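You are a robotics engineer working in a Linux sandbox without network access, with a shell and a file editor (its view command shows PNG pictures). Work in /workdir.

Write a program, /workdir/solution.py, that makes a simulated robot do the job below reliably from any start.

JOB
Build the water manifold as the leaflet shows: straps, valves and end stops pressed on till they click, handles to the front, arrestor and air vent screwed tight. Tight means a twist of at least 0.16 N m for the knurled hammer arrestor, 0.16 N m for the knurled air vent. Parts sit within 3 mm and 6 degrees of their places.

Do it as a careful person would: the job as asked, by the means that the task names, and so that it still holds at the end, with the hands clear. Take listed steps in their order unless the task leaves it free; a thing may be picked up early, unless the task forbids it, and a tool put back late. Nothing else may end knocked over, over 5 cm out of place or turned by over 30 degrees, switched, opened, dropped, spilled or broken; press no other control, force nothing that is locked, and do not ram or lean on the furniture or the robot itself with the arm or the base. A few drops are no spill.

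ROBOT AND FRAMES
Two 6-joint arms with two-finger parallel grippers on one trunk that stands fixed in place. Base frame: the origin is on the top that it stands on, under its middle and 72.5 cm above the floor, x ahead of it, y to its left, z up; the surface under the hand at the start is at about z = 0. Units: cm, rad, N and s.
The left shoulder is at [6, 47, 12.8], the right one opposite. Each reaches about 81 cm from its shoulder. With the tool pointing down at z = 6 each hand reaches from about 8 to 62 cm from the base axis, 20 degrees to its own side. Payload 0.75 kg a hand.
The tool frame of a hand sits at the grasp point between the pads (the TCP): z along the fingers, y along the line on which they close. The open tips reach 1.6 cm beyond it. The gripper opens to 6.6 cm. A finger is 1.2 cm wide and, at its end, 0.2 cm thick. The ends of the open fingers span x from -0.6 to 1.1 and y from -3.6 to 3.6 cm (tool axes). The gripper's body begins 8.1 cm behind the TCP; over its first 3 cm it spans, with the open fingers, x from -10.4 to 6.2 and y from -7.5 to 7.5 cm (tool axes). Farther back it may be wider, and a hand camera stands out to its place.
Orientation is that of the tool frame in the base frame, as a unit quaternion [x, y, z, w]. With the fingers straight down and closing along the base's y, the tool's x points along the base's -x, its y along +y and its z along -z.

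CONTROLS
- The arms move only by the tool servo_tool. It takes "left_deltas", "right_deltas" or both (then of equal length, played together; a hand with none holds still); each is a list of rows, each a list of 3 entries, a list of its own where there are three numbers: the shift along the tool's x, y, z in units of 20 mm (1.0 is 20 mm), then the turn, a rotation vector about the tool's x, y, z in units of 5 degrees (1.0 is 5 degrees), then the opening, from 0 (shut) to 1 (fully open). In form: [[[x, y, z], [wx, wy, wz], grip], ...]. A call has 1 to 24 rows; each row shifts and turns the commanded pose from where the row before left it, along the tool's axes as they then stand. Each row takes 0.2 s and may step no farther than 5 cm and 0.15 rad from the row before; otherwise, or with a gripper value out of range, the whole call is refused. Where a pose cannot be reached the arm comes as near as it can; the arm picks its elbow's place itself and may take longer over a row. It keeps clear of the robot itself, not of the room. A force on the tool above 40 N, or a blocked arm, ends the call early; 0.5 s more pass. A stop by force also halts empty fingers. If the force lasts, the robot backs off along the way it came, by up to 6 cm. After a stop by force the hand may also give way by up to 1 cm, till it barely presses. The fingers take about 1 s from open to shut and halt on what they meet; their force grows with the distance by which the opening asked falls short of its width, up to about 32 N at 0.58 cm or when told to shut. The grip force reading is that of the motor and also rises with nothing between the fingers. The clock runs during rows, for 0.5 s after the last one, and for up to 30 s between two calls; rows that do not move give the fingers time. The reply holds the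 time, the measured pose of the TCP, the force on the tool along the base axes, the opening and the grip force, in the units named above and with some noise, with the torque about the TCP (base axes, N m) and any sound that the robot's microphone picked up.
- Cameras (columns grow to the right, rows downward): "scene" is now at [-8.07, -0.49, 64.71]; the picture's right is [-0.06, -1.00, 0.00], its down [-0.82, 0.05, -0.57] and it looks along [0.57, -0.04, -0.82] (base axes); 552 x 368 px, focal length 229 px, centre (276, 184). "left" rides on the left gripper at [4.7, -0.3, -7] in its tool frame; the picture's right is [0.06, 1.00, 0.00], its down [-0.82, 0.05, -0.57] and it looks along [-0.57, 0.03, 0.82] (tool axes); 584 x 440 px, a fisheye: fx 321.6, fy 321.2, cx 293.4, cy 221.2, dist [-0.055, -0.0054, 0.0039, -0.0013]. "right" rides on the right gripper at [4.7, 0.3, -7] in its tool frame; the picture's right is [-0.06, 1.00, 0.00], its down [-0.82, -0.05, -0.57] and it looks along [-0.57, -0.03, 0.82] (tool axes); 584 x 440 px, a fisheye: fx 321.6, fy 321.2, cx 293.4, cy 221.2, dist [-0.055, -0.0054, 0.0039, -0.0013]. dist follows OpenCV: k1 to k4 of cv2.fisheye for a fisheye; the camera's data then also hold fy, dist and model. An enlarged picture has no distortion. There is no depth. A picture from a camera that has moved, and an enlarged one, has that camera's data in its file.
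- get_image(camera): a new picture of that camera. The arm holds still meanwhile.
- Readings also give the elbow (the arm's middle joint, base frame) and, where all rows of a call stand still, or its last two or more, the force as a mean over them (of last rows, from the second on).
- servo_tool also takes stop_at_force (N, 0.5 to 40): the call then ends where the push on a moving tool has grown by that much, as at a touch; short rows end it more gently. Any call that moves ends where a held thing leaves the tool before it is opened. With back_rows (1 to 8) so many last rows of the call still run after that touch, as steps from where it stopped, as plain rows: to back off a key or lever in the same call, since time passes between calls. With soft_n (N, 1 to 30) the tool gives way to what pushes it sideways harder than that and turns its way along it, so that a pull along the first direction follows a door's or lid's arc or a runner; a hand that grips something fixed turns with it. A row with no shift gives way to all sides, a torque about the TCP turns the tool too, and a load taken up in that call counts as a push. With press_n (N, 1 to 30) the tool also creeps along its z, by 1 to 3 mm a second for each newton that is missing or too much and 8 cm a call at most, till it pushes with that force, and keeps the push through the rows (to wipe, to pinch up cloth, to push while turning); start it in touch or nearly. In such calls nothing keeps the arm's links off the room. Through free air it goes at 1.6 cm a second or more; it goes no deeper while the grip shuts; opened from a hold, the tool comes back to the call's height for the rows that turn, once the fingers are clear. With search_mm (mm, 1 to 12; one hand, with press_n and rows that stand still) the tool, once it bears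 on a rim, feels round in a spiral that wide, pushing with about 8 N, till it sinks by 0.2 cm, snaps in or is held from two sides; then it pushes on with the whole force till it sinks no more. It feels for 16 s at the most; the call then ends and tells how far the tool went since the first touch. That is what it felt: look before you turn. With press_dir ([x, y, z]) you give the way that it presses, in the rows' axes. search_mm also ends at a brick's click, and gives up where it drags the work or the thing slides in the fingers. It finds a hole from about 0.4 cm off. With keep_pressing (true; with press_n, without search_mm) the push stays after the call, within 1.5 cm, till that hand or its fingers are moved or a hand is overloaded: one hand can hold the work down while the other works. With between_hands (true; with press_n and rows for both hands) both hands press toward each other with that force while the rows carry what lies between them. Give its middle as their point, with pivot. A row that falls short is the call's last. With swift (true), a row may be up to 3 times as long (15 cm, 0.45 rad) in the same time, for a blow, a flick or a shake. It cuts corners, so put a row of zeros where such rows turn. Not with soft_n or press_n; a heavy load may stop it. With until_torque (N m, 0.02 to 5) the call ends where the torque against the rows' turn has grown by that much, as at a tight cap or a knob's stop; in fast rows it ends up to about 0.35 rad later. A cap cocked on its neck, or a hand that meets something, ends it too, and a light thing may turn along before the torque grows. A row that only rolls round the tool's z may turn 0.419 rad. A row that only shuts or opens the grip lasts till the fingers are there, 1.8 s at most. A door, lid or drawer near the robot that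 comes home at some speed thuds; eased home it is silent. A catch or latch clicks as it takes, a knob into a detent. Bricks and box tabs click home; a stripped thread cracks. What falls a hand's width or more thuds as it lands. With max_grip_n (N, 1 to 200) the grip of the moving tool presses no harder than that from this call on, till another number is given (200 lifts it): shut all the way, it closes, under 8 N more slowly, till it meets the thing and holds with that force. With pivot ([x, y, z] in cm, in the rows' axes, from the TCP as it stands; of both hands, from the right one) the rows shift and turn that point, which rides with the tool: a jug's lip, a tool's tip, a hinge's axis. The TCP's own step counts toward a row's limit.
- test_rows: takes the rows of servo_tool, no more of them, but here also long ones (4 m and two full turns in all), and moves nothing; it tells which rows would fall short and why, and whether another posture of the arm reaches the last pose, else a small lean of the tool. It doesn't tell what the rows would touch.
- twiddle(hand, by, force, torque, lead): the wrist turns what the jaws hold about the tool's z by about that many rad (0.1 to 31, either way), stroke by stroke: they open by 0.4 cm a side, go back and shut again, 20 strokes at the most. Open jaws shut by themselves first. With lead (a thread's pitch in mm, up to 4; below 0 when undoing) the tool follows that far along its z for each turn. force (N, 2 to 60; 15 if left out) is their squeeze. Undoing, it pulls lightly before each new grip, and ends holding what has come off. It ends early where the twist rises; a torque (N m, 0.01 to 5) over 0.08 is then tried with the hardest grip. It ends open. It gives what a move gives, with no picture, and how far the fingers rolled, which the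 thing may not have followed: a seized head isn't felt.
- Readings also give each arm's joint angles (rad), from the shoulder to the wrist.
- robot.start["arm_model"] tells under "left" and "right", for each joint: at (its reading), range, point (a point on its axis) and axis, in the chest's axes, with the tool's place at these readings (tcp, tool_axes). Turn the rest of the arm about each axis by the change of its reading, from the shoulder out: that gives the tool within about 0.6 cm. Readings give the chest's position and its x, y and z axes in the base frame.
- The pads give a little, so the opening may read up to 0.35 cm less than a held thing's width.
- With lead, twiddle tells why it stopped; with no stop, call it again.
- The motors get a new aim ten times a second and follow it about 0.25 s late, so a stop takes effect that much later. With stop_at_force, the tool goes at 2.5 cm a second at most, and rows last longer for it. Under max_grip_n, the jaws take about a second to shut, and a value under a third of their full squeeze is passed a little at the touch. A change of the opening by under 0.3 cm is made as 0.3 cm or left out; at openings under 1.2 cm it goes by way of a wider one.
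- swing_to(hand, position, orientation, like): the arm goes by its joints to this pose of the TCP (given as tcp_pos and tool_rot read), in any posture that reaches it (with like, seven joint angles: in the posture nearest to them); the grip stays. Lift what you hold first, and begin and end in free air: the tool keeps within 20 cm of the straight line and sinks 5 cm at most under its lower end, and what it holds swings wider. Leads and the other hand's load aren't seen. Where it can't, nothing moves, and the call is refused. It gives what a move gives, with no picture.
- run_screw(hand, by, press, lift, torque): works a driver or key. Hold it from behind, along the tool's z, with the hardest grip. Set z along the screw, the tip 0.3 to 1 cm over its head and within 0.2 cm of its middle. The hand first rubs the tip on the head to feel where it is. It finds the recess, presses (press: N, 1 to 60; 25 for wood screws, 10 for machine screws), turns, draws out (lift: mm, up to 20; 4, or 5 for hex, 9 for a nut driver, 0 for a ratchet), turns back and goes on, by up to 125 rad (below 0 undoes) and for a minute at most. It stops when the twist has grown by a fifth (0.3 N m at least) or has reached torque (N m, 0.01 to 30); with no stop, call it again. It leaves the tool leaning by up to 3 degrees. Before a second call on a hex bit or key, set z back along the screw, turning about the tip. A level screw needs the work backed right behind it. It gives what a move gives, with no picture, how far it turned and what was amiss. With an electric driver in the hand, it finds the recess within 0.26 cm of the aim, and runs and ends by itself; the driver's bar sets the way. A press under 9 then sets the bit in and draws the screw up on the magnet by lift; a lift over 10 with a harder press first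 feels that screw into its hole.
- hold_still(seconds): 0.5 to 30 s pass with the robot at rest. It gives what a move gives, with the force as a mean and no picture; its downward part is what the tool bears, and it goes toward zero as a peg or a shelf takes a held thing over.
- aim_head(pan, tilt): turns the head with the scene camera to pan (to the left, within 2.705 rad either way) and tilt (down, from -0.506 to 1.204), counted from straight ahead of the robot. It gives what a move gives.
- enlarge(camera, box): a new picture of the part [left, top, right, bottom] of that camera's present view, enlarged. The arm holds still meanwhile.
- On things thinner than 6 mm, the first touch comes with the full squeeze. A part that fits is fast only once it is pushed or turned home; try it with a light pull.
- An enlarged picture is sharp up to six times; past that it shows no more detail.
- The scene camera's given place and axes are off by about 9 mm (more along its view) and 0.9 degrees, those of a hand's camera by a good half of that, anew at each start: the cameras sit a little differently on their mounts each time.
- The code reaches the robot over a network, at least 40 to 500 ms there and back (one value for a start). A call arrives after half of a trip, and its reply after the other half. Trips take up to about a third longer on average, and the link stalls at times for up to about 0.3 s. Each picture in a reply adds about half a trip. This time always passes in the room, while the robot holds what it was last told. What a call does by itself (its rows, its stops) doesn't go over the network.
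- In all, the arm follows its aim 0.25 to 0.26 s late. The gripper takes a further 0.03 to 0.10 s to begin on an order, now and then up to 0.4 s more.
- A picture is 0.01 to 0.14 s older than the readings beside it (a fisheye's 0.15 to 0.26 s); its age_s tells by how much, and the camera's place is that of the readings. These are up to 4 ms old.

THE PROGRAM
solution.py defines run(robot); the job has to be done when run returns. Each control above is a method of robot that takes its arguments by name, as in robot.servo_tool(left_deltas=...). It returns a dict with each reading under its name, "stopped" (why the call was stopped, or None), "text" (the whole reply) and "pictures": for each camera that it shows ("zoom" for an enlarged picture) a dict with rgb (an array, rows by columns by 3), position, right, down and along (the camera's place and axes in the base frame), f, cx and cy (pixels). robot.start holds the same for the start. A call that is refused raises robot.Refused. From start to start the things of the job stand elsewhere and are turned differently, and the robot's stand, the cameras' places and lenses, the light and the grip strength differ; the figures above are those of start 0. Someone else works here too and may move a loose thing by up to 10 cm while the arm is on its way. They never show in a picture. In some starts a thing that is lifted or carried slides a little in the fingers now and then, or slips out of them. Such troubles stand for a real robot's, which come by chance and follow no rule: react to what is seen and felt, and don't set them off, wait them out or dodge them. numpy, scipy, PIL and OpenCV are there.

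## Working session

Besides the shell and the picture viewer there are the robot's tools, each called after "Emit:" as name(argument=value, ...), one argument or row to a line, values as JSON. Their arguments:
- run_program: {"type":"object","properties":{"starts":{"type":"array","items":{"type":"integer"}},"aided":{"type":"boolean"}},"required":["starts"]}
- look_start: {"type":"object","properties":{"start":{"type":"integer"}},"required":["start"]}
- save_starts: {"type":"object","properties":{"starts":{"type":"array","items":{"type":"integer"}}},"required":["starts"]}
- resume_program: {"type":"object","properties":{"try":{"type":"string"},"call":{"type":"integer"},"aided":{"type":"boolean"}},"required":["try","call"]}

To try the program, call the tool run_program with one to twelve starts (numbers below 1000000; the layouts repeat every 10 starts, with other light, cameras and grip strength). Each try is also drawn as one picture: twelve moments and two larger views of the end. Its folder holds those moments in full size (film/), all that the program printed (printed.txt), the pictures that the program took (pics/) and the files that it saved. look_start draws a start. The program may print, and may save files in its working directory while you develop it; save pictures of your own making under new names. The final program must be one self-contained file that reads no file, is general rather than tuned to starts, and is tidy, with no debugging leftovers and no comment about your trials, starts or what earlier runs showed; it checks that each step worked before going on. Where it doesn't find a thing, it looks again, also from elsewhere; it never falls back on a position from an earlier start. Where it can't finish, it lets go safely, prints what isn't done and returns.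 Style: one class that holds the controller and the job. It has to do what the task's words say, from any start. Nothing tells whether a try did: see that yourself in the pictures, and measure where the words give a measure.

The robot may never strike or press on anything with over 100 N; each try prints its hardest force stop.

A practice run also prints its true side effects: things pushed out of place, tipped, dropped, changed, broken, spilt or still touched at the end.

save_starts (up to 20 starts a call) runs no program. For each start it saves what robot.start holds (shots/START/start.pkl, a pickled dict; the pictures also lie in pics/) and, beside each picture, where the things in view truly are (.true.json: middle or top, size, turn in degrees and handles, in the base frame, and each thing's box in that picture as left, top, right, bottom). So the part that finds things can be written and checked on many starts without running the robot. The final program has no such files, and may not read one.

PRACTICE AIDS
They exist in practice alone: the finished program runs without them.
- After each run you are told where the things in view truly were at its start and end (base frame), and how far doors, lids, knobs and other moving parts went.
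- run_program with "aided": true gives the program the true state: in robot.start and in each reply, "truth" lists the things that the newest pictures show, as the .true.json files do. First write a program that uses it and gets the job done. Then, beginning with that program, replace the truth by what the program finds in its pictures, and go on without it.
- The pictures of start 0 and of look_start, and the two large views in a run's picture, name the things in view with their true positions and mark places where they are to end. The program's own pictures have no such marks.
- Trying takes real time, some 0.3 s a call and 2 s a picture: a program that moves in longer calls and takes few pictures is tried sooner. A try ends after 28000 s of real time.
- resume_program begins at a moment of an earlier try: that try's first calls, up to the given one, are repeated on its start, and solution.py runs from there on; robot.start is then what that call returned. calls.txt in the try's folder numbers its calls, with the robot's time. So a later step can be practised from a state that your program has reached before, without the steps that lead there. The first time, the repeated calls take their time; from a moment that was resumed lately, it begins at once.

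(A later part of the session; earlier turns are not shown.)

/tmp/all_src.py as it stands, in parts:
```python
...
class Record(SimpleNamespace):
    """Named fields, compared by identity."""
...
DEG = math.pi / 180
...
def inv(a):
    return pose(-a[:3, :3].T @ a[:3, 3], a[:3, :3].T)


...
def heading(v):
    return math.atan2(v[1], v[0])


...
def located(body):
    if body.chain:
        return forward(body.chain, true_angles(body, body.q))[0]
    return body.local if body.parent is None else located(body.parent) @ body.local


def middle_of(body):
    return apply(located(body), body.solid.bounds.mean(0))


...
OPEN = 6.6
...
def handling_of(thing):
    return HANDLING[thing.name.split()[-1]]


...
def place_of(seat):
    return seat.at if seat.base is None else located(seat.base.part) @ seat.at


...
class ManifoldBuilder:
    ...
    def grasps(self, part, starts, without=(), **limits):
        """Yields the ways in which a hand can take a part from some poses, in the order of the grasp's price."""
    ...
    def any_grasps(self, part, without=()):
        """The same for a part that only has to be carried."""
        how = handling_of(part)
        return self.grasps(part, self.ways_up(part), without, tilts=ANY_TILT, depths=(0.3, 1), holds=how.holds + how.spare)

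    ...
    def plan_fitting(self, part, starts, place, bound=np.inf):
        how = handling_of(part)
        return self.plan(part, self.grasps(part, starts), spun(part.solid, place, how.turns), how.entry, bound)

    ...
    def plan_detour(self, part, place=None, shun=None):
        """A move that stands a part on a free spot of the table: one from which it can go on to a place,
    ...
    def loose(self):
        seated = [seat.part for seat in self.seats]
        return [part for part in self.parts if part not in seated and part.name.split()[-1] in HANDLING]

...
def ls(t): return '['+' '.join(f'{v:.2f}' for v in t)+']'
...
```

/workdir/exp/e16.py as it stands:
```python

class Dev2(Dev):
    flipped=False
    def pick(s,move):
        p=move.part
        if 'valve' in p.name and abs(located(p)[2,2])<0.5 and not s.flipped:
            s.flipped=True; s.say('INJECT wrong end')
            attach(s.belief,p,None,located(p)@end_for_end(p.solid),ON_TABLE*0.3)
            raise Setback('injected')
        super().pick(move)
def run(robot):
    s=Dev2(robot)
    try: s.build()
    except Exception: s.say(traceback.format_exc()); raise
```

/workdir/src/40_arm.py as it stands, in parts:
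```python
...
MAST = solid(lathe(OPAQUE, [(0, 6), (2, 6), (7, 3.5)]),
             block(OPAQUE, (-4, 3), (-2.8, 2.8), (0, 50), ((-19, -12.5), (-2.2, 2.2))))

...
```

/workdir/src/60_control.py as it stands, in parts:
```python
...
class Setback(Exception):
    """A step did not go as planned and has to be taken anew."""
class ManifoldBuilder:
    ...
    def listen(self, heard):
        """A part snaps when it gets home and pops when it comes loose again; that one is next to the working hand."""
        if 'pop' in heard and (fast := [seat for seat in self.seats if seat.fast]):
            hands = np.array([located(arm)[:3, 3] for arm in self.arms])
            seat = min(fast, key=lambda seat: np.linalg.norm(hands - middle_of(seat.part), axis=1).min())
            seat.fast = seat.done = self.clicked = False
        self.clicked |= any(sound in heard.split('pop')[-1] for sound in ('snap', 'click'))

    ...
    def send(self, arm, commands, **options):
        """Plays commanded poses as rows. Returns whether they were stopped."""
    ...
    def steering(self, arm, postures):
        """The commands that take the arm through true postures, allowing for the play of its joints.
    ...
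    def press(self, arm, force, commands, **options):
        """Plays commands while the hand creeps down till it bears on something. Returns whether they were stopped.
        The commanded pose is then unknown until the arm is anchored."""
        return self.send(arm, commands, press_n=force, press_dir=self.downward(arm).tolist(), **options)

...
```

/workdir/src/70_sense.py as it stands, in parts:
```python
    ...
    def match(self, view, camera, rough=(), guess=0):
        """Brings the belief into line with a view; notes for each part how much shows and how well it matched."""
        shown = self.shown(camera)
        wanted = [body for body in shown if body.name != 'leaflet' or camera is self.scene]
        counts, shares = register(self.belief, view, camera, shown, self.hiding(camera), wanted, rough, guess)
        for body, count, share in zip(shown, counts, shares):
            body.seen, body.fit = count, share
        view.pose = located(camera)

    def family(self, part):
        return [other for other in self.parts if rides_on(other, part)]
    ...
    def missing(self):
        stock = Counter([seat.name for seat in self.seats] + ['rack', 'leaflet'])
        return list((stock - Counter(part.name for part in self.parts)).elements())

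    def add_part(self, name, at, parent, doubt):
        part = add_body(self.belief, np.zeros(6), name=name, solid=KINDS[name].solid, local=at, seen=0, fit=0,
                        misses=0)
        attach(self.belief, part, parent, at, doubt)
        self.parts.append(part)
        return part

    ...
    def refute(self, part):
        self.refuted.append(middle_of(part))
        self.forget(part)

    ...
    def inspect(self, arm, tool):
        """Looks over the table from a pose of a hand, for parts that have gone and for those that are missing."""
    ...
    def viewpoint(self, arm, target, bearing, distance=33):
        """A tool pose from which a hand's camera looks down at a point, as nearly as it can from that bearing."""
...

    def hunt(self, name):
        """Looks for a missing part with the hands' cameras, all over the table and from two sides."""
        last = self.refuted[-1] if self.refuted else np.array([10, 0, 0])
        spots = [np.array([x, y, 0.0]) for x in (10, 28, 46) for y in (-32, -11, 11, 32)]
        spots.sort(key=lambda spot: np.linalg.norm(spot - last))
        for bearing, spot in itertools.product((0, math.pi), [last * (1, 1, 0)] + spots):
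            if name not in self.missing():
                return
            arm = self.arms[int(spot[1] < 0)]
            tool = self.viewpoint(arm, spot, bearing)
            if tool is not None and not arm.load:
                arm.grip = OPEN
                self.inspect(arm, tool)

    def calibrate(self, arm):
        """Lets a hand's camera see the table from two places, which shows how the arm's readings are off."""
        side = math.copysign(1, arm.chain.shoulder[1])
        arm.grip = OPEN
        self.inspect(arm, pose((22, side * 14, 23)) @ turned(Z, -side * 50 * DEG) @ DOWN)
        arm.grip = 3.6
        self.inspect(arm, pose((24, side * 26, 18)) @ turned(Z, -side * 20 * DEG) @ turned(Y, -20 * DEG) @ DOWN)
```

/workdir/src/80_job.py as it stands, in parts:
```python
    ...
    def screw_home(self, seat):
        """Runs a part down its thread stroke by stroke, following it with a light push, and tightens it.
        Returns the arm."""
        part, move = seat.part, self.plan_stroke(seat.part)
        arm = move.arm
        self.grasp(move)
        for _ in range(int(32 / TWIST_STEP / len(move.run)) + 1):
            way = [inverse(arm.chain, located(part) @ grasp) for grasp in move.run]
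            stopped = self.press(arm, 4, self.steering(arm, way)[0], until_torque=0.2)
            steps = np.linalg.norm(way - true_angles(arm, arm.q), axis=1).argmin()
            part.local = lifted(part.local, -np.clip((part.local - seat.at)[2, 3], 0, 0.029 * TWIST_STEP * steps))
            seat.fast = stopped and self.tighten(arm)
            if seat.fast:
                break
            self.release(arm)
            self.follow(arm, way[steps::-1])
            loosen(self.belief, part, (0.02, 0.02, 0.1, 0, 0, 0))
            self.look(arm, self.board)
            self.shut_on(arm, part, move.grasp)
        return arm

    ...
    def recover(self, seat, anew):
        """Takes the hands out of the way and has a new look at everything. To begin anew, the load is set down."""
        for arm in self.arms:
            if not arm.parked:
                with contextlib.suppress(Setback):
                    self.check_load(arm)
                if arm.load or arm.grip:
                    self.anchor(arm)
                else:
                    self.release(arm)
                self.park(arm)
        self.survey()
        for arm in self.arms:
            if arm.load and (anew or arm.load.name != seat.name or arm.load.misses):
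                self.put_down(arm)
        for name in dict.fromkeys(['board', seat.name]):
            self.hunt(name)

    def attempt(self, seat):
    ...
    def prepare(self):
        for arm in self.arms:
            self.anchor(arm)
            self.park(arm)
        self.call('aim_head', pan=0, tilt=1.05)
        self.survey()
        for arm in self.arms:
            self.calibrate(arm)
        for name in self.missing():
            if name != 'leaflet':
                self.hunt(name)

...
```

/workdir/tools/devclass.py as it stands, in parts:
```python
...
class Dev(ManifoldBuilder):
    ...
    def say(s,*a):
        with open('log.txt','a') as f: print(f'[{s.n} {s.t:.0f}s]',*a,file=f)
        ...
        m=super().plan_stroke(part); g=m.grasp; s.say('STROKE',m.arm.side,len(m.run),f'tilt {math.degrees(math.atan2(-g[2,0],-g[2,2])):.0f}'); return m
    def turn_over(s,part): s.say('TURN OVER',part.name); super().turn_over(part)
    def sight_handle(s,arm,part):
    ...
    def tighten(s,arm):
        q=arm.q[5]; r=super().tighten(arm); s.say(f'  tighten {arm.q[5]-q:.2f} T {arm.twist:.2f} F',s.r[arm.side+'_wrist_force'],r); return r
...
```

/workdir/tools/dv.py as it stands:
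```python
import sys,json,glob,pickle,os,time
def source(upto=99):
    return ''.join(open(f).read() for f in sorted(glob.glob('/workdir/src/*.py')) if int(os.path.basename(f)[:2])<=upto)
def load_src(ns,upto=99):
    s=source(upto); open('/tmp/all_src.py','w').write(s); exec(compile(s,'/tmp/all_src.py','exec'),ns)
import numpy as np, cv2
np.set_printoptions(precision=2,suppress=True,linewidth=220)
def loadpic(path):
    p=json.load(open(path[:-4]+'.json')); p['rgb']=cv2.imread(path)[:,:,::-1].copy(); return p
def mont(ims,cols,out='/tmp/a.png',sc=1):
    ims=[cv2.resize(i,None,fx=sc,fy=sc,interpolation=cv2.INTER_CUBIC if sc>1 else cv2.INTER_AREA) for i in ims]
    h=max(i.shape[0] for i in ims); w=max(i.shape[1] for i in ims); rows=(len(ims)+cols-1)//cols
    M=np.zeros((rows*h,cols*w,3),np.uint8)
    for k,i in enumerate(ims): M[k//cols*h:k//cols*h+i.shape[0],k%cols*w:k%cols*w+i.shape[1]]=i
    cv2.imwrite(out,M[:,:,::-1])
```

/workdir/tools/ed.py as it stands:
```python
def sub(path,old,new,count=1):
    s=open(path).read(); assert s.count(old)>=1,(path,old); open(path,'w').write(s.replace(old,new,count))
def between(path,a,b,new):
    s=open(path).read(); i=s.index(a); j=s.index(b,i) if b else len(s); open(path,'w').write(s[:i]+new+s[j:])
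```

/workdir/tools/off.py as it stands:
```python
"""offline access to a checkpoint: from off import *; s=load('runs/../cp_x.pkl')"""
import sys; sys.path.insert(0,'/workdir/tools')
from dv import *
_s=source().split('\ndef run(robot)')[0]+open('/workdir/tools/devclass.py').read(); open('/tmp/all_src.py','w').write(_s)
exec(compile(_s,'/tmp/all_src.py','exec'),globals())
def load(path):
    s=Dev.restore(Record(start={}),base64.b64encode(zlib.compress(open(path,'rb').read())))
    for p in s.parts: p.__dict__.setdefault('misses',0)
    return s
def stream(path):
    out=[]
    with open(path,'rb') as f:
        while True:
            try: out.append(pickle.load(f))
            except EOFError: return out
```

View /workdir/runs/032_start137/film.png

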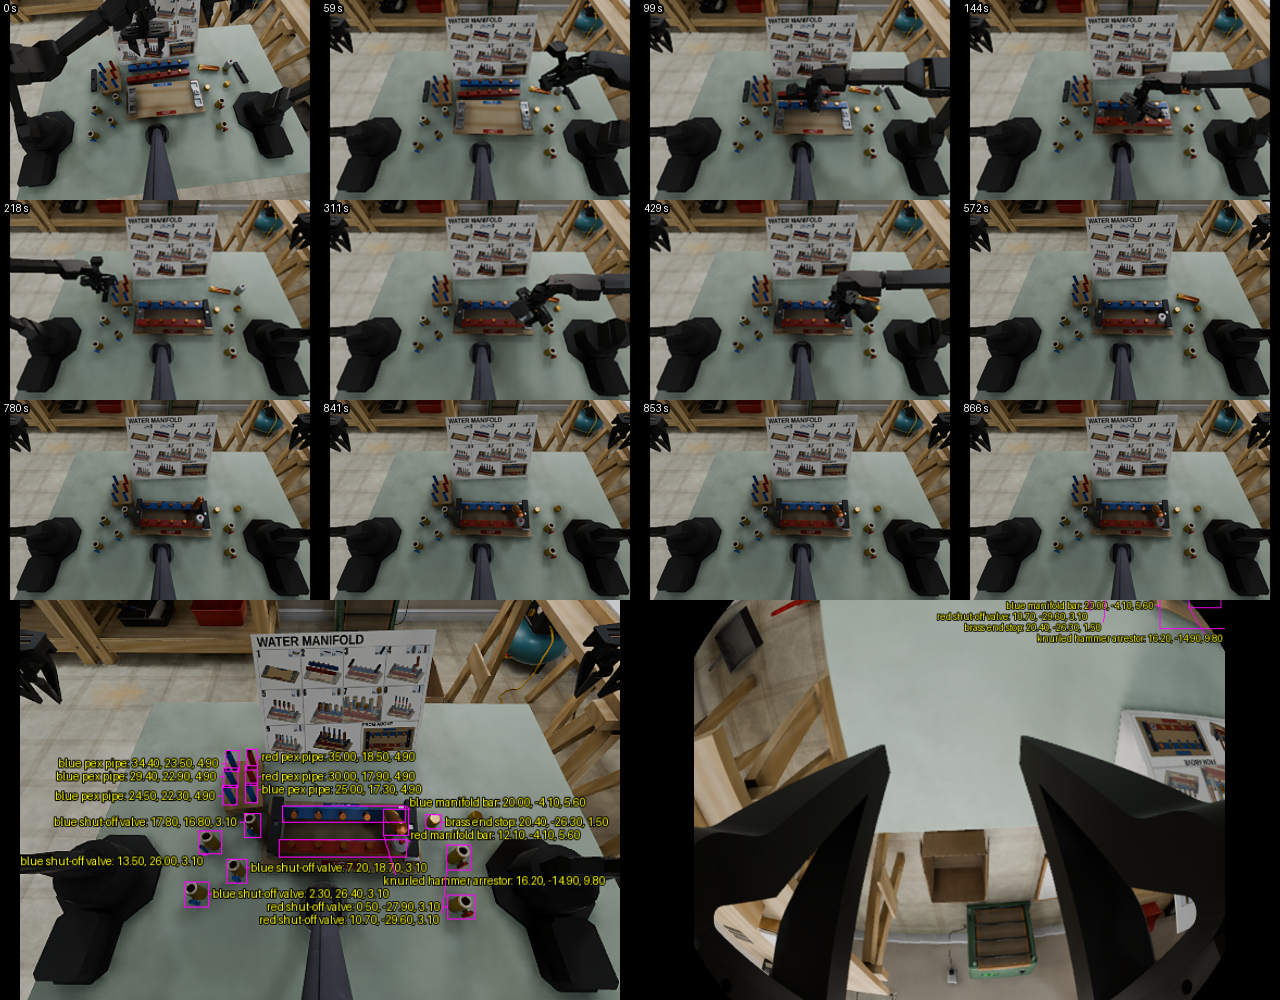

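```bash
cd /workdir && ls runs/032_start132/ | head -30 | tr '\n' ' '; grep -E "found (strap|board|red bar)" runs/032_start132/log.txt runs/030_start122/log.txt; grep -E "PICK strap" runs/030_start122/log.txt; cat > /tmp/t3.py <<'E'
import sys; sys.path.insert(0,'/workdir/tools')
from off import *
import glob,time
os.chdir('/tmp')
def tilt(g): return round(math.degrees(math.atan2(-g[2,0],-g[2,2])))
def desc(m): return None if m is None else f'{m.arm.side} cost {m.cost:.2f} tilt {tilt(m.grasp)} h {m.point} to {ls(m.goal[:3,3])} up {m.goal[2,2]:.1f}'
s=load(sorted(glob.glob('/workdir/runs/032_start132/cp_04_*.pkl'))[0]); seat=s.seats[4]
print([ (a.side,a.chain.zero.round(3).tolist()) for a in s.arms])
for p in s.parts: print(p.name,ls(middle_of(p)),round(heading(located(p)[:3,0])/DEG))
part=[p for p in s.loose() if p.name==seat.name][0]
print([desc(Record(**vars(m),goal=m.start)) for m in s.any_grasps(part)][:10])
print('fit',desc(s.plan_fitting(part,[located(part)],place_of(seat))))
print('at seat',[(m.arm.side,tilt(m.grasp),round(m.cost,2)) for m in s.grasps(part,[place_of(seat)])][:10])
print('detour',desc(s.plan_detour(part)))
E
cd tools && OMP_NUM_THREADS=1 python3 /tmp/t3.py
```

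```text
calls.txt cp_01_19.pkl cp_02_44.pkl cp_03_81.pkl cp_04_121.pkl cp_04_129.pkl cp_04_134.pkl film film.png log.txt ov_0010_scene.jpg ov_0012_left.jpg ov_0014_left.jpg ov_0017_right.jpg ov_0019_right.jpg ov_0021_right.jpg ov_0023_right.jpg ov_0026_right.jpg ov_0028_right.jpg ov_0030_right.jpg ov_0044_right.jpg ov_0046_right.jpg ov_0048_right.jpg ov_0051_right.jpg ov_0053_right.jpg ov_0055_right.jpg ov_0067_right.jpg ov_0069_right.jpg ov_0081_right.jpg ov_0085_left.jpg runs/032_start132/log.txt:[10 9s]   found board [29.58 -3.70 3.35] up 1.0 yaw -91
runs/032_start132/log.txt:[10 9s]   found red bar [10.22 -10.26 2.36] up 1.0 yaw -92
runs/032_start132/log.txt:[10 9s]   found strap [31.35 37.36 0.69] up 1.0 yaw 3
runs/032_start132/log.txt:[10 9s]   found strap [-11.87 6.48 0.69] up 1.0 yaw 163
runs/030_start122/log.txt:[10 10s]   found board [28.03 -5.86 3.35] up 1.0 yaw -91
runs/030_start122/log.txt:[10 10s]   found red bar [8.54 -12.09 2.36] up 1.0 yaw -92
runs/030_start122/log.txt:[10 10s]   found strap [29.83 35.49 0.69] up 1.0 yaw 2
runs/030_start122/log.txt:[10 10s]   found strap [40.02 -35.85 0.69] up 1.0 yaw 175
[81 147s] PICK strap [40.33 -35.32 0.69] right cost 1.50 tilt -0 h (0, 0, 1.5) w 2.38 gap 1.8 hid 0  to [27.16 -20.28 5.58]
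[101 180s] PICK strap [29.47 36.07 0.68] left cost 0.96 tilt 10 h (0, 0, 1.5) w 2.38 gap 1.8 hid 0  to [27.01 9.43 5.57]
[('left', [0.046, 0.004, -0.013, -0.045, 0.04, 0.036]), ('right', [-0.016, 0.009, -0.001, 0.049, -0.017, 0.069])]
board [28.00 -4.41 3.43] -90
blue bar [32.23 -4.41 5.34] -90
red bar [23.77 -4.38 5.35] -90
rack [46.07 25.38 1.49] 85
blue pipe [46.28 27.90 4.91] 85
blue pipe [51.28 27.46 4.92] 85
blue pipe [41.30 28.35 4.90] 85
red pipe [45.86 22.93 4.89] 85
red pipe [50.83 22.48 4.91] 85
blue pipe [40.85 23.36 4.88] 85
leaflet [59.82 -9.45 13.02] -92
strap [28.11 -19.24 6.29] 0
strap [-12.61 5.84 0.68] 163
blue valve [11.47 19.14 1.18] -75
arrestor [46.24 -25.71 5.34] 0
red valve [23.80 -34.91 3.10] -106
red valve [15.66 -24.07 3.10] -60
blue valve [32.18 26.88 3.10] -52
blue valve [19.23 18.54 3.10] -112
blue valve [32.14 20.84 3.10] -69
end stop [31.47 -29.33 1.49] 0
end stop [26.43 -27.77 1.48] 0
vent [37.01 -29.05 3.58] 0
[]
fit None
at seat [('left', 10, np.float64(0.11)), ('left', 10, np.float64(0.15)), ('left', 0, np.float64(0.19)), ('left', 0, np.float64(0.25)), ('left', 20, np.float64(1.07)), ('left', 20, np.float64(0.41)), ('left', -10, np.float64(0.45)), ('left', -10, np.float64(0.5)), ('left', 30, np.float64(0.66)), ('left', -20, np.float64(0.7))]
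detour None
```

View /workdir/runs/032_start132/film.png

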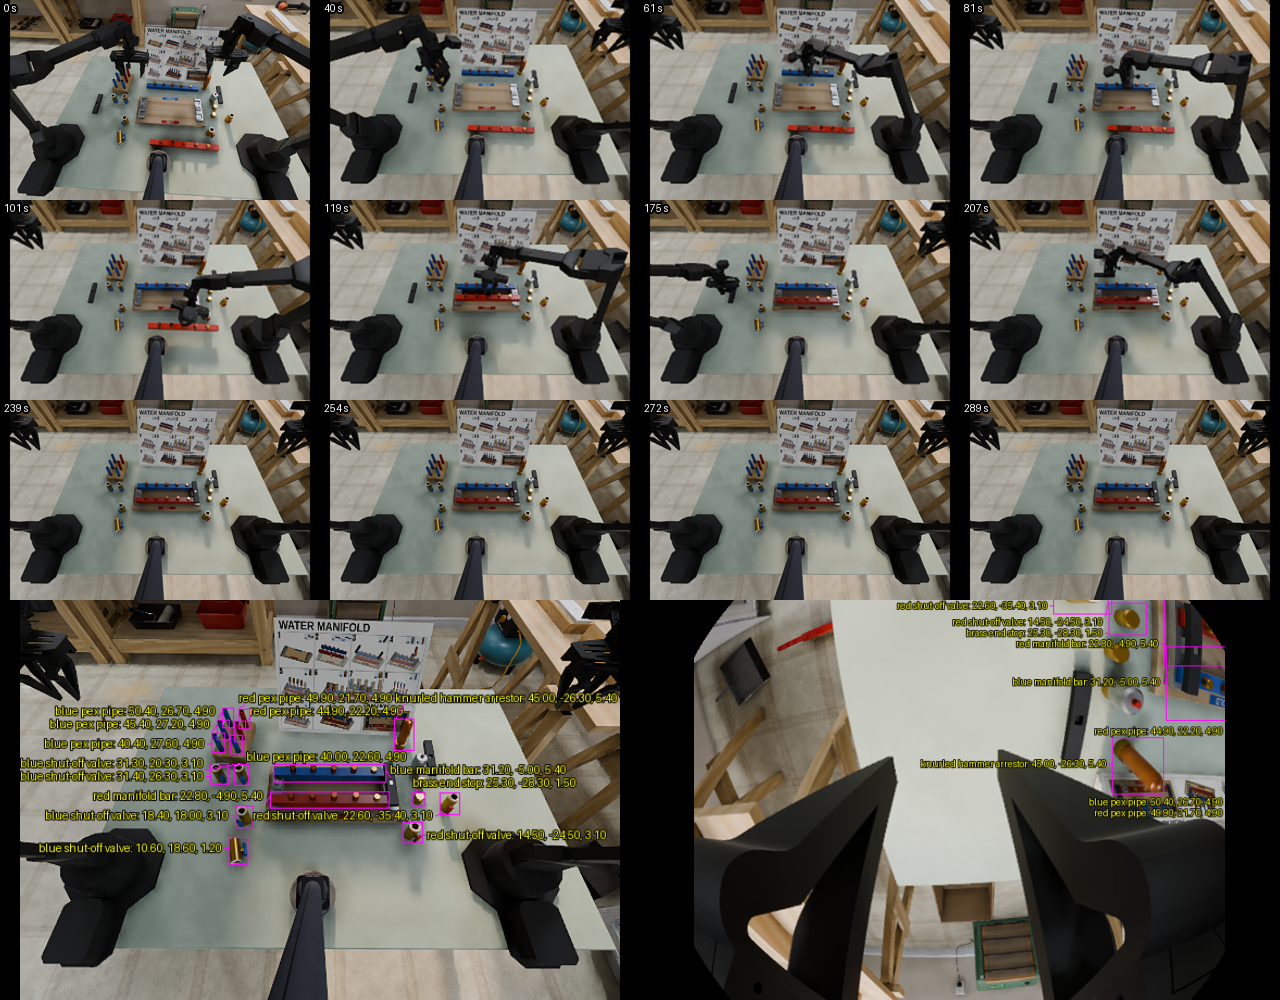

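```bash
cd /workdir && python3 -c "
import cv2; im=cv2.imread('runs/032_start132/ov_0010_scene.jpg'); print(im.shape); cv2.imwrite('/tmp/a.png',im[150:1100,300:1500])"
```

```text
(1108, 1662, 3)
```

View /tmp/a.png

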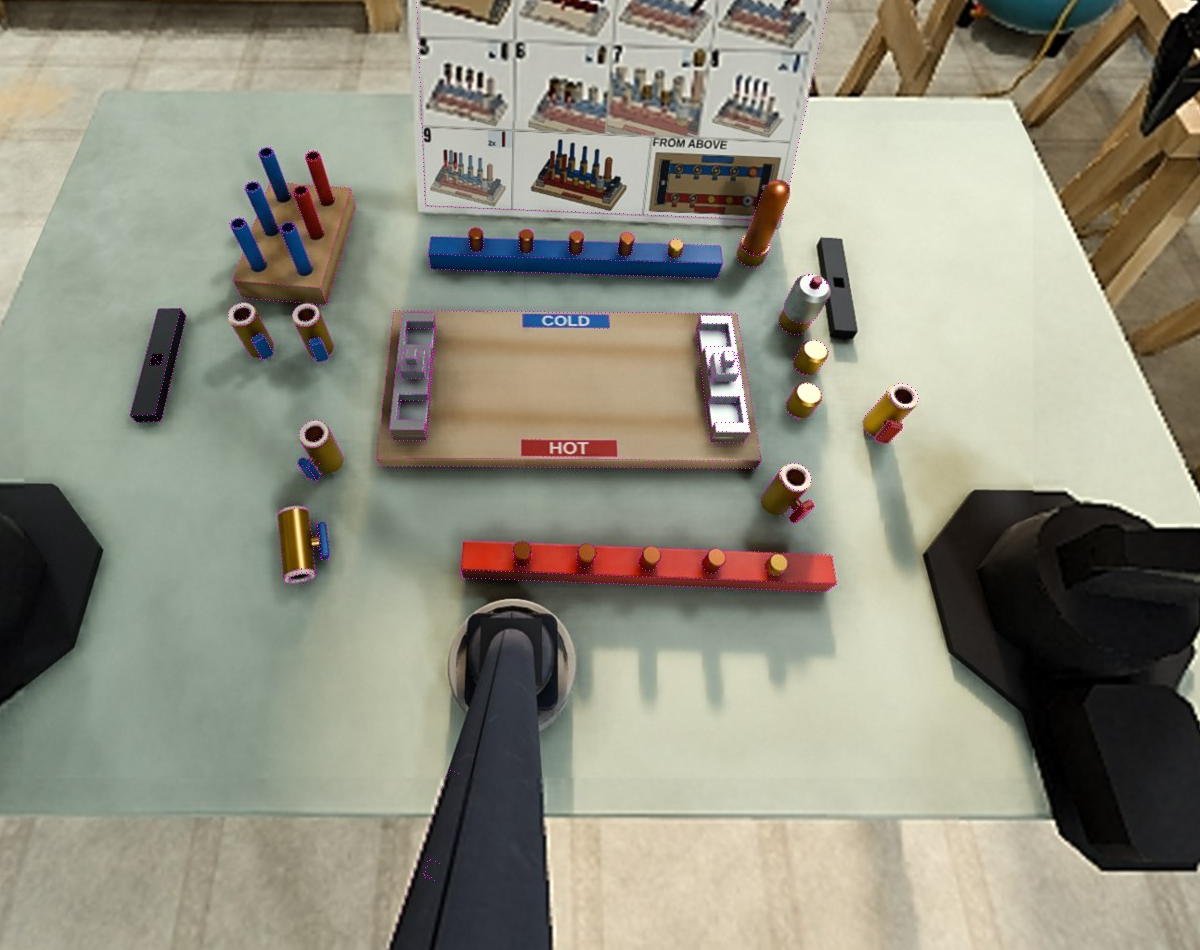

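```bash
cd /workdir && cat > /tmp/ed2.py <<'E'
import sys; sys.path.insert(0,'/workdir/tools')
from ed import *
P='/workdir/src/'; J=P+'80_job.py'; S=P+'70_sense.py'
sub(P+'40_arm.py','((-19, -12.5), (-2.2, 2.2))','((-19, -12.5), (-3.8, 3.8))')
sub(P+'60_control.py',"(fast := [seat for seat in self.seats if seat.fast])","(fast := [seat for seat in self.seats if seat.fast and handling_of(seat).clicks])")
sub(J,'''            stopped = self.press(arm, 4, self.steering(arm, way)[0], until_torque=0.2)
''','''            commands = self.steering(arm, way[:1] + way)[0]
            self.send(arm, commands[:2])
            stopped = self.press(arm, 4, commands[2:], until_torque=0.2)
            if np.linalg.norm((inv(located(part)) @ located(arm))[:2, 3]) > 0.6:
                raise Setback(f'the fingers have slid off the {part.name}')
''')
sub(J,'seat.fast = stopped and self.tighten(arm)','seat.fast = (stopped or arm.twist > 0.2) and self.tighten(arm)')
sub(S,'''            body.seen, body.fit = count, share
''','''            body.seen, body.fit = count, share
            if camera is not self.scene and count > 12 and share > 0.4:
                body.confirmed = True
''')
sub(S,'misses=0)','confirmed=False, misses=0)')
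between(S,'    def hunt(self','    def calibrate','''    def inspect_spot(self, spot, bearing):
        """Has the nearer hand look down at a spot. Returns whether it could."""
        arm = self.arms[int(spot[1] < 0)]
        tool = None if arm.load else self.viewpoint(arm, spot, bearing)
        if tool is not None:
            arm.grip = OPEN
            self.inspect(arm, tool)
        return tool is not None

    def confirm(self):
        """Looks from nearby at the loose parts that only the head's camera has seen."""
        for part in self.loose():
            if part in self.parts and not part.confirmed:
                self.inspect_spot(middle_of(part), 0)
                if part in self.parts and not part.confirmed and not any(self.any_grasps(part, self.loose())):
                    self.refute(part)

    def hunt(self, name):
        """Looks for a missing part with the hands' cameras, all over the table and from two sides."""
        last = self.refuted[-1] if self.refuted else np.array([10, 0, 0])
        spots = [np.array([x, y, 0.0]) for x in (10, 28, 46) for y in (-32, -11, 11, 32)]
        spots.sort(key=lambda spot: np.linalg.norm(spot - last))
        for bearing, spot in itertools.product((0, math.pi), [last * (1, 1, 0)] + spots):
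            if name in self.missing():
                self.inspect_spot(spot, bearing)

''')
sub(S,'''        """Has the nearer hand look down at a spot. Returns whether it could."""''','''        """Has the nearer hand look down at a spot, if it can."""''')
sub(S,'''        return tool is not None

    def confirm''','''
    def confirm''')
sub(J,'''        for name in dict.fromkeys(['board', seat.name]):
            self.hunt(name)
''','''        self.confirm()
        for name in dict.fromkeys(['board', seat.name]):
            self.hunt(name)
''')
sub(J,'''            self.calibrate(arm)
''','''            self.calibrate(arm)
        self.confirm()
''')
sub('/workdir/tools/devclass.py','    def turn_over(s,part)',"    def inspect_spot(s,spot,b): s.say('INSPECT',ls(spot),b); super().inspect_spot(spot,b)\n    def turn_over(s,part)")
sub('/workdir/tools/off.py',"p.__dict__.setdefault('misses',0)","p.__dict__.setdefault('misses',0); p.__dict__.setdefault('confirmed',True)")
E
python3 /tmp/ed2.py && python3 tools/build.py dev exp/e16.py; grep -vE "settled|found|  look" runs/032_start139/log.txt | cut -c1-200 | sed -n '1,/FILL 6/p' | grep -vE "in hand|stroke|tighten|torque grew"
```

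```text
2208 lines
[10 10s] SURVEY 26s missing [] poor 
[19 55s] FILL 1 blue bar
[19 55s] PICK blue bar [35.67 -9.08 2.36] right cost 0.23 tilt 10 h (0, 0, 2.1) w 2.56 gap 1.8 hid 0  to [21.30 -5.91 2.97]
[37 83s]   press 5  went [0.04 0.10 -0.23 0.09 0.02 -0.18] over 0.05 F [0.4, -0.1, -0.5] w 2.56
[39 85s]   push 5 went [-0.02 0.03 -0.02 -0.03 -0.10 0.08] F [-0.8, -4.1, 4.7] T [0.14, 0.03, 0.21] w 2.56 q [1.22 0.31 1.75 0.08 0.86 -0.35]
[43 90s] DONE blue bar misfit 0.08 [-0.04 0.06 0.01 0.05 -0.08 -0.00] 297/0.77
[43 90s] FILL 2 red bar
[43 90s] PICK red bar [29.10 -5.65 2.35] right cost 3.16 tilt 20 h (0, 0, 3.9) w 1.54 gap 1.8 hid 1  to [12.82 -5.76 2.96]
[60 117s]   press 5  went [0.05 0.09 -0.55 0.32 0.13 0.05] over -0.02 F [-0.5, 0.5, 2.0] w 1.51
[62 120s]   push 5 went [-0.01 0.00 0.00 0.02 -0.01 0.06] F [-0.6, -0.7, 5.9] T [-0.19, 0.1, -0.12] w 1.51 q [1.27 0.26 1.79 0.40 0.97 -1.50]
[66 124s] DONE red bar misfit 0.08 [-0.02 0.05 -0.03 -0.13 0.01 -0.01] 207/0.79
[66 124s] FILL 3 strap
[66 124s] PICK strap [30.68 -44.84 0.68] right cost 1.00 tilt 10 h (0, 0, 1.5) w 2.38 gap 1.8 hid 0  to [16.84 -20.60 5.56]
[82 154s]   > servo_tool  heard: snap snap
[82 154s]   press 10  went [0.06 0.16 -1.32 0.36 0.07 -0.06] over 0.03 F [-0.9, -0.4, 9.2] w 2.28
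[87 159s] DONE strap misfit 0.10 [-0.02 0.03 -0.04 -0.37 -0.01 -0.12] 89/0.86
[87 159s] FILL 4 strap
[87 159s] PICK strap [35.72 32.16 0.68] left cost 1.09 tilt 10 h (0, 0, 1.5) w 2.38 gap 1.8 hid 0  to [17.15 9.22 5.62]
[103 194s]   > servo_tool  heard: snap snap
[103 194s]   press 10  went [0.19 -0.07 -1.51 -0.40 -0.21 0.12] over 0.02 F [0.9, 1.9, 12.4] w 2.28
[108 199s] DONE strap misfit 0.06 [0.04 0.03 0.02 0.03 0.04 -0.02] 119/0.84
[108 199s] FILL 5 vent
[108 199s] PICK vent [36.27 -31.16 3.58] right cost 0.24 tilt 15 h (0, 0, 4.6) w 3.56 gap 1.8 hid 0  to [12.60 -16.32 5.70]
[125 234s]   press 6  went [0.03 -0.06 -0.94 -0.14 0.41 -0.17] over 0.55 F [-0.3, -2.1, 7.6] w 3.46
[128 238s] STROKE right 6 tilt 15
[323 516s] DONE vent misfit 0.06 [0.00 -0.02 0.02 -0.34 0.30 0.00] 110/0.73
[323 516s] FILL 6 arrestor
```

Emit:
run_program(
  starts=[142,147,149,141],
)

```text
start 142: the program ran to its end; ended at 667 s after 363 calls; force stops 1, the hardest at 40 N; side effects: none; picture: runs/033_start142/film.png
truly, at the start (base frame, cm): blue manifold bar middle [43.4, -6.2, 2.4], turned -92.0 degrees; blue pex pipe middle [40.4, 27.6, 4.9], turned -95.0 degrees; blue pex pipe middle [45.4, 27.2, 4.9], turned -95.0 degrees; blue pex pipe middle [50.4, 26.7, 4.9], turned -95.0 degrees; blue pex pipe middle [40.0, 22.7, 4.9], turned -95.0 degrees; red manifold bar middle [8.6, -11.5, 2.4], turned -92.0 degrees; red pex pipe middle [44.9, 22.2, 4.9], turned -95.0 degrees; red pex pipe middle [49.9, 21.7, 4.9], turned -95.0 degrees; blue shut-off valve middle [18.4, 18.1, 3.1], turned -112.0 degrees; blue shut-off valve middle [10.6, 18.6, 1.2], turned -75.0 degrees; blue shut-off valve middle [31.4, 26.3, 3.1], turned -52.0 degrees; blue shut-off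 valve middle [31.2, 20.3, 3.1], turned -70.0 degrees; knurled hammer arrestor middle [45.0, -26.3, 5.4], turned -87.0 degrees; red shut-off valve middle [14.5, -24.5, 3.1], turned -62.0 degrees; red shut-off valve middle [22.6, -35.4, 3.1], turned -106.0 degrees; brass end stop middle [25.3, -28.3, 1.5], turned -86.0 degrees
truly, at the end (base frame, cm): blue manifold bar middle [31.2, -5.0, 5.4], turned -90.0 degrees; blue pex pipe middle [40.4, 27.6, 4.9], turned -95.0 degrees; blue pex pipe middle [45.4, 27.2, 4.9], turned -95.0 degrees; blue pex pipe middle [50.4, 26.7, 4.9], turned -95.0 degrees; blue pex pipe middle [40.0, 22.7, 4.9], turned -95.0 degrees; red manifold bar middle [22.8, -5.0, 5.4], turned -90.0 degrees; red pex pipe middle [44.9, 22.2, 4.9], turned -95.0 degrees; red pex pipe middle [49.9, 21.7, 4.9], turned -95.0 degrees; blue shut-off valve middle [30.5, 0.4, 8.7], turned -90.0 degrees; blue shut-off valve middle [10.6, 18.6, 1.2], turned -75.0 degrees; blue shut-off valve middle [30.5, -10.4, 8.7], turned -91.0 degrees; blue shut-off valve middle [30.5, -5.0, 8.7], turned -91.0 degrees; knurled hammer arrestor middle [31.2, -15.8, 11.0], turned -72.0 degrees; red shut-off valve middle [14.5, -24.5, 3.1], turned -62.0 degrees; red shut-off valve middle [22.6, -35.4, 3.1], turned -106.0 degrees; brass end stop middle [25.3, -28.3, 1.5], turned -86.0 degrees
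red bar: the arm was stopped on its way
blue valve: no hand can get at the blue valve
blue valve: no hand can get at the blue valve
blue valve: no hand can get at the blue valve
blue valve: no hand can get at the blue valve
blue valve: no hand can get at the blue valve
blue valve: no hand can get at the blue valve
blue valve: no hand can get at the blue valve
blue valve: no hand can get at the blue valve
blue valve: no hand can get at the blue valve
blue valve: no hand can get at the blue valve
Not done: blue valve, red valve, red valve, end stop, end stop, blue pipe, blue pipe, blue pipe, blue pipe, red pipe, red pipe

start 147: the program ran to its end; ended at 1244 s after 653 calls; force stops 0; side effects: none; picture: runs/033_start147/film.png
truly, at the start (base frame, cm): blue manifold bar middle [36.1, -4.3, 2.4], turned -90.0 degrees; blue pex pipe middle [24.4, 22.2, 4.9], turned -83.0 degrees; blue pex pipe middle [29.4, 22.8, 4.9], turned -83.0 degrees; blue pex pipe middle [34.4, 23.4, 4.9], turned -83.0 degrees; blue pex pipe middle [25.0, 17.2, 4.9], turned -83.0 degrees; red manifold bar middle [29.8, -3.5, 2.4], turned -87.0 degrees; red pex pipe middle [30.0, 17.8, 4.9], turned -83.0 degrees; red pex pipe middle [35.0, 18.5, 4.9], turned -83.0 degrees; blue shut-off valve middle [7.1, 18.7, 3.1], turned -81.0 degrees; blue shut-off valve middle [13.5, 26.0, 3.1], turned -122.0 degrees; blue shut-off valve middle [2.3, 26.4, 3.1], turned -86.0 degrees; blue shut-off valve middle [17.8, 16.8, 3.1], turned -91.0 degrees; knurled hammer arrestor middle [31.8, -30.2, 1.5], turned -101.0 degrees; red shut-off valve middle [0.6, -27.9, 3.1], turned -60.0 degrees; red shut-off valve middle [10.7, -29.6, 3.1], turned -77.0 degrees; brass end stop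 middle [20.4, -26.3, 1.5], turned -96.0 degrees
truly, at the end (base frame, cm): blue manifold bar middle [21.2, -4.9, 5.4], turned -90.0 degrees; blue pex pipe middle [21.2, -10.3, 14.1], turned -164.0 degrees; blue pex pipe middle [21.2, 0.5, 14.1], turned -134.0 degrees; blue pex pipe middle [21.3, 5.9, 14.1], turned -121.0 degrees; blue pex pipe middle [21.2, -5.0, 14.1], turned -134.0 degrees; red manifold bar middle [12.8, -4.9, 5.4], turned -90.0 degrees; red pex pipe middle [12.8, 0.5, 14.1], turned -179.0 degrees; red pex pipe middle [12.8, 5.9, 14.1], turned 164.0 degrees; blue shut-off valve middle [20.5, 0.5, 8.7], turned -90.0 degrees; blue shut-off valve middle [20.5, -4.9, 8.7], turned -90.0 degrees; blue shut-off valve middle [20.6, 5.9, 8.7], turned -90.0 degrees; blue shut-off valve middle [20.5, -10.3, 8.7], turned -90.0 degrees; knurled hammer arrestor middle [21.2, -15.7, 11.0], turned 14.0 degrees; red shut-off valve middle [12.2, 0.5, 8.7], turned -89.0 degrees; red shut-off valve middle [12.2, 5.9, 8.7], turned -91.0 degrees; brass end stop middle [12.8, -4.9, 7.1], turned -70.0 degrees
The manifold is built.

start 149: the program ran to its end; ended at 861 s after 481 calls; force stops 0; side effects: none; picture: runs/033_start149/film.png
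truly, at the start (base frame, cm): blue manifold bar middle [35.6, -8.0, 2.4], turned -88.0 degrees; blue pex pipe middle [24.6, 25.3, 4.9], turned -93.0 degrees; blue pex pipe middle [29.6, 25.0, 4.9], turned -93.0 degrees; blue pex pipe middle [34.6, 24.7, 4.9], turned -93.0 degrees; blue pex pipe middle [24.3, 20.3, 4.9], turned -93.0 degrees; red manifold bar middle [29.1, -4.7, 2.4], turned -89.0 degrees; red pex pipe middle [29.3, 20.0, 4.9], turned -93.0 degrees; red pex pipe middle [34.3, 19.7, 4.9], turned -93.0 degrees; blue shut-off valve middle [8.4, 19.7, 3.1], turned -90.0 degrees; blue shut-off valve middle [-0.7, 12.9, 3.1], turned -108.0 degrees; blue shut-off valve middle [7.7, 31.1, 1.2], turned -132.0 degrees; blue shut-off valve middle [16.3, 18.8, 3.1], turned -84.0 degrees; knurled hammer arrestor middle [25.9, -26.7, 5.4], turned -85.0 degrees; red shut-off valve middle [7.1, -29.3, 3.1], turned -88.0 degrees; red shut-off valve middle [-2.9, -22.2, 3.1], turned -71.0 degrees; brass end stop middle [18.9, -28.6, 1.5], turned -98.0 degrees
truly, at the end (base frame, cm): blue manifold bar middle [21.2, -5.0, 5.4], turned -90.0 degrees; blue pex pipe middle [24.6, 25.3, 4.9], turned -93.0 degrees; blue pex pipe middle [29.6, 25.0, 4.9], turned -93.0 degrees; blue pex pipe middle [34.6, 24.7, 4.9], turned -93.0 degrees; blue pex pipe middle [24.3, 20.3, 4.9], turned -93.0 degrees; red manifold bar middle [12.8, -4.9, 5.4], turned -90.0 degrees; red pex pipe middle [29.3, 20.0, 4.9], turned -93.0 degrees; red pex pipe middle [34.3, 19.7, 4.9], turned -93.0 degrees; blue shut-off valve middle [20.6, -10.4, 8.7], turned -90.0 degrees; blue shut-off valve middle [20.6, 0.4, 8.7], turned -90.0 degrees; blue shut-off valve middle [7.7, 31.1, 1.2], turned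 -132.0 degrees; blue shut-off valve middle [20.6, -5.0, 8.7], turned -89.0 degrees; knurled hammer arrestor middle [21.2, -15.8, 11.0], turned -71.0 degrees; red shut-off valve middle [7.1, -29.3, 3.1], turned -88.0 degrees; red shut-off valve middle [-2.9, -22.2, 3.1], turned -71.0 degrees; brass end stop middle [18.9, -28.6, 1.5], turned -98.0 degrees
blue valve: the blue valve is not where it was thought to be
blue valve: no hand can get at the blue valve
blue valve: no hand can get at the blue valve
blue valve: no hand can get at the blue valve
blue valve: no hand can get at the blue valve
blue valve: no hand can get at the blue valve
blue valve: no hand can get at the blue valve
blue valve: no hand can get at the blue valve
blue valve: no hand can get at the blue valve
blue valve: no hand can get at the blue valve
blue valve: no hand can get at the blue valve
Not done: blue valve, red valve, red valve, end stop, end stop, blue pipe, blue pipe, blue pipe, blue pipe, red pipe, red pipe

start 141: the program ran to its end; ended at 1432 s after 741 calls; force stops 0; side effects: none; picture: runs/033_start141/film.png
truly, at the start (base frame, cm): blue manifold bar middle [44.9, 0.4, 2.4], turned -89.0 degrees; blue pex pipe middle [35.4, 25.9, 4.9], turned -86.0 degrees; blue pex pipe middle [40.4, 26.2, 4.9], turned -86.0 degrees; blue pex pipe middle [45.4, 26.6, 4.9], turned -86.0 degrees; blue pex pipe middle [35.8, 20.9, 4.9], turned -86.0 degrees; red manifold bar middle [39.7, -5.2, 2.4], turned -89.0 degrees; red pex pipe middle [40.8, 21.3, 4.9], turned -86.0 degrees; red pex pipe middle [45.8, 21.6, 4.9], turned -86.0 degrees; blue shut-off valve middle [19.3, 19.9, 3.1], turned -101.0 degrees; blue shut-off valve middle [11.7, 15.8, 3.1],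 turned -120.0 degrees; blue shut-off valve middle [15.3, 27.4, 1.2], turned -42.0 degrees; blue shut-off valve middle [25.6, 21.9, 3.1], turned -106.0 degrees; knurled hammer arrestor middle [43.3, -27.6, 5.4], turned -72.0 degrees; red shut-off valve middle [23.0, -28.3, 3.1], turned -67.0 degrees; red shut-off valve middle [10.9, -25.4, 3.1], turned -63.0 degrees; brass end stop middle [30.7, -28.8, 1.5], turned -61.0 degrees
truly, at the end (base frame, cm): blue manifold bar middle [31.2, -5.0, 5.4], turned -90.0 degrees; blue pex pipe middle [31.2, -5.0, 14.1], turned -105.0 degrees; blue pex pipe middle [31.2, 5.8, 14.1], turned -121.0 degrees; blue pex pipe middle [31.2, -10.5, 14.1], turned -31.0 degrees; blue pex pipe middle [31.2, 0.4, 14.1], turned -104.0 degrees; red manifold bar middle [22.8, -5.0, 5.4], turned -90.0 degrees; red pex pipe middle [22.8, 0.4, 14.1], turned -119.0 degrees; red pex pipe middle [22.8, 5.8, 14.1], turned -133.0 degrees; blue shut-off valve middle [30.5, -10.4, 8.7], turned -91.0 degrees; blue shut-off valve middle [30.5, 0.4, 8.7], turned -90.0 degrees; blue shut-off valve middle [30.5, 5.8, 8.7], turned -91.0 degrees; blue shut-off valve middle [30.5, -5.0, 8.7], turned -90.0 degrees; knurled hammer arrestor middle [31.2, -15.8, 11.0], turned -42.0 degrees; red shut-off valve middle [22.1, 5.8, 8.7], turned -90.0 degrees; red shut-off valve middle [22.1, 0.4, 8.7], turned -91.0 degrees; brass end stop middle [22.8, -10.4, 7.1], turned -1.0 degrees
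blue valve: injected
blue valve: the blue valve is not home
blue valve: the blue valve is not home
The manifold is built.
```

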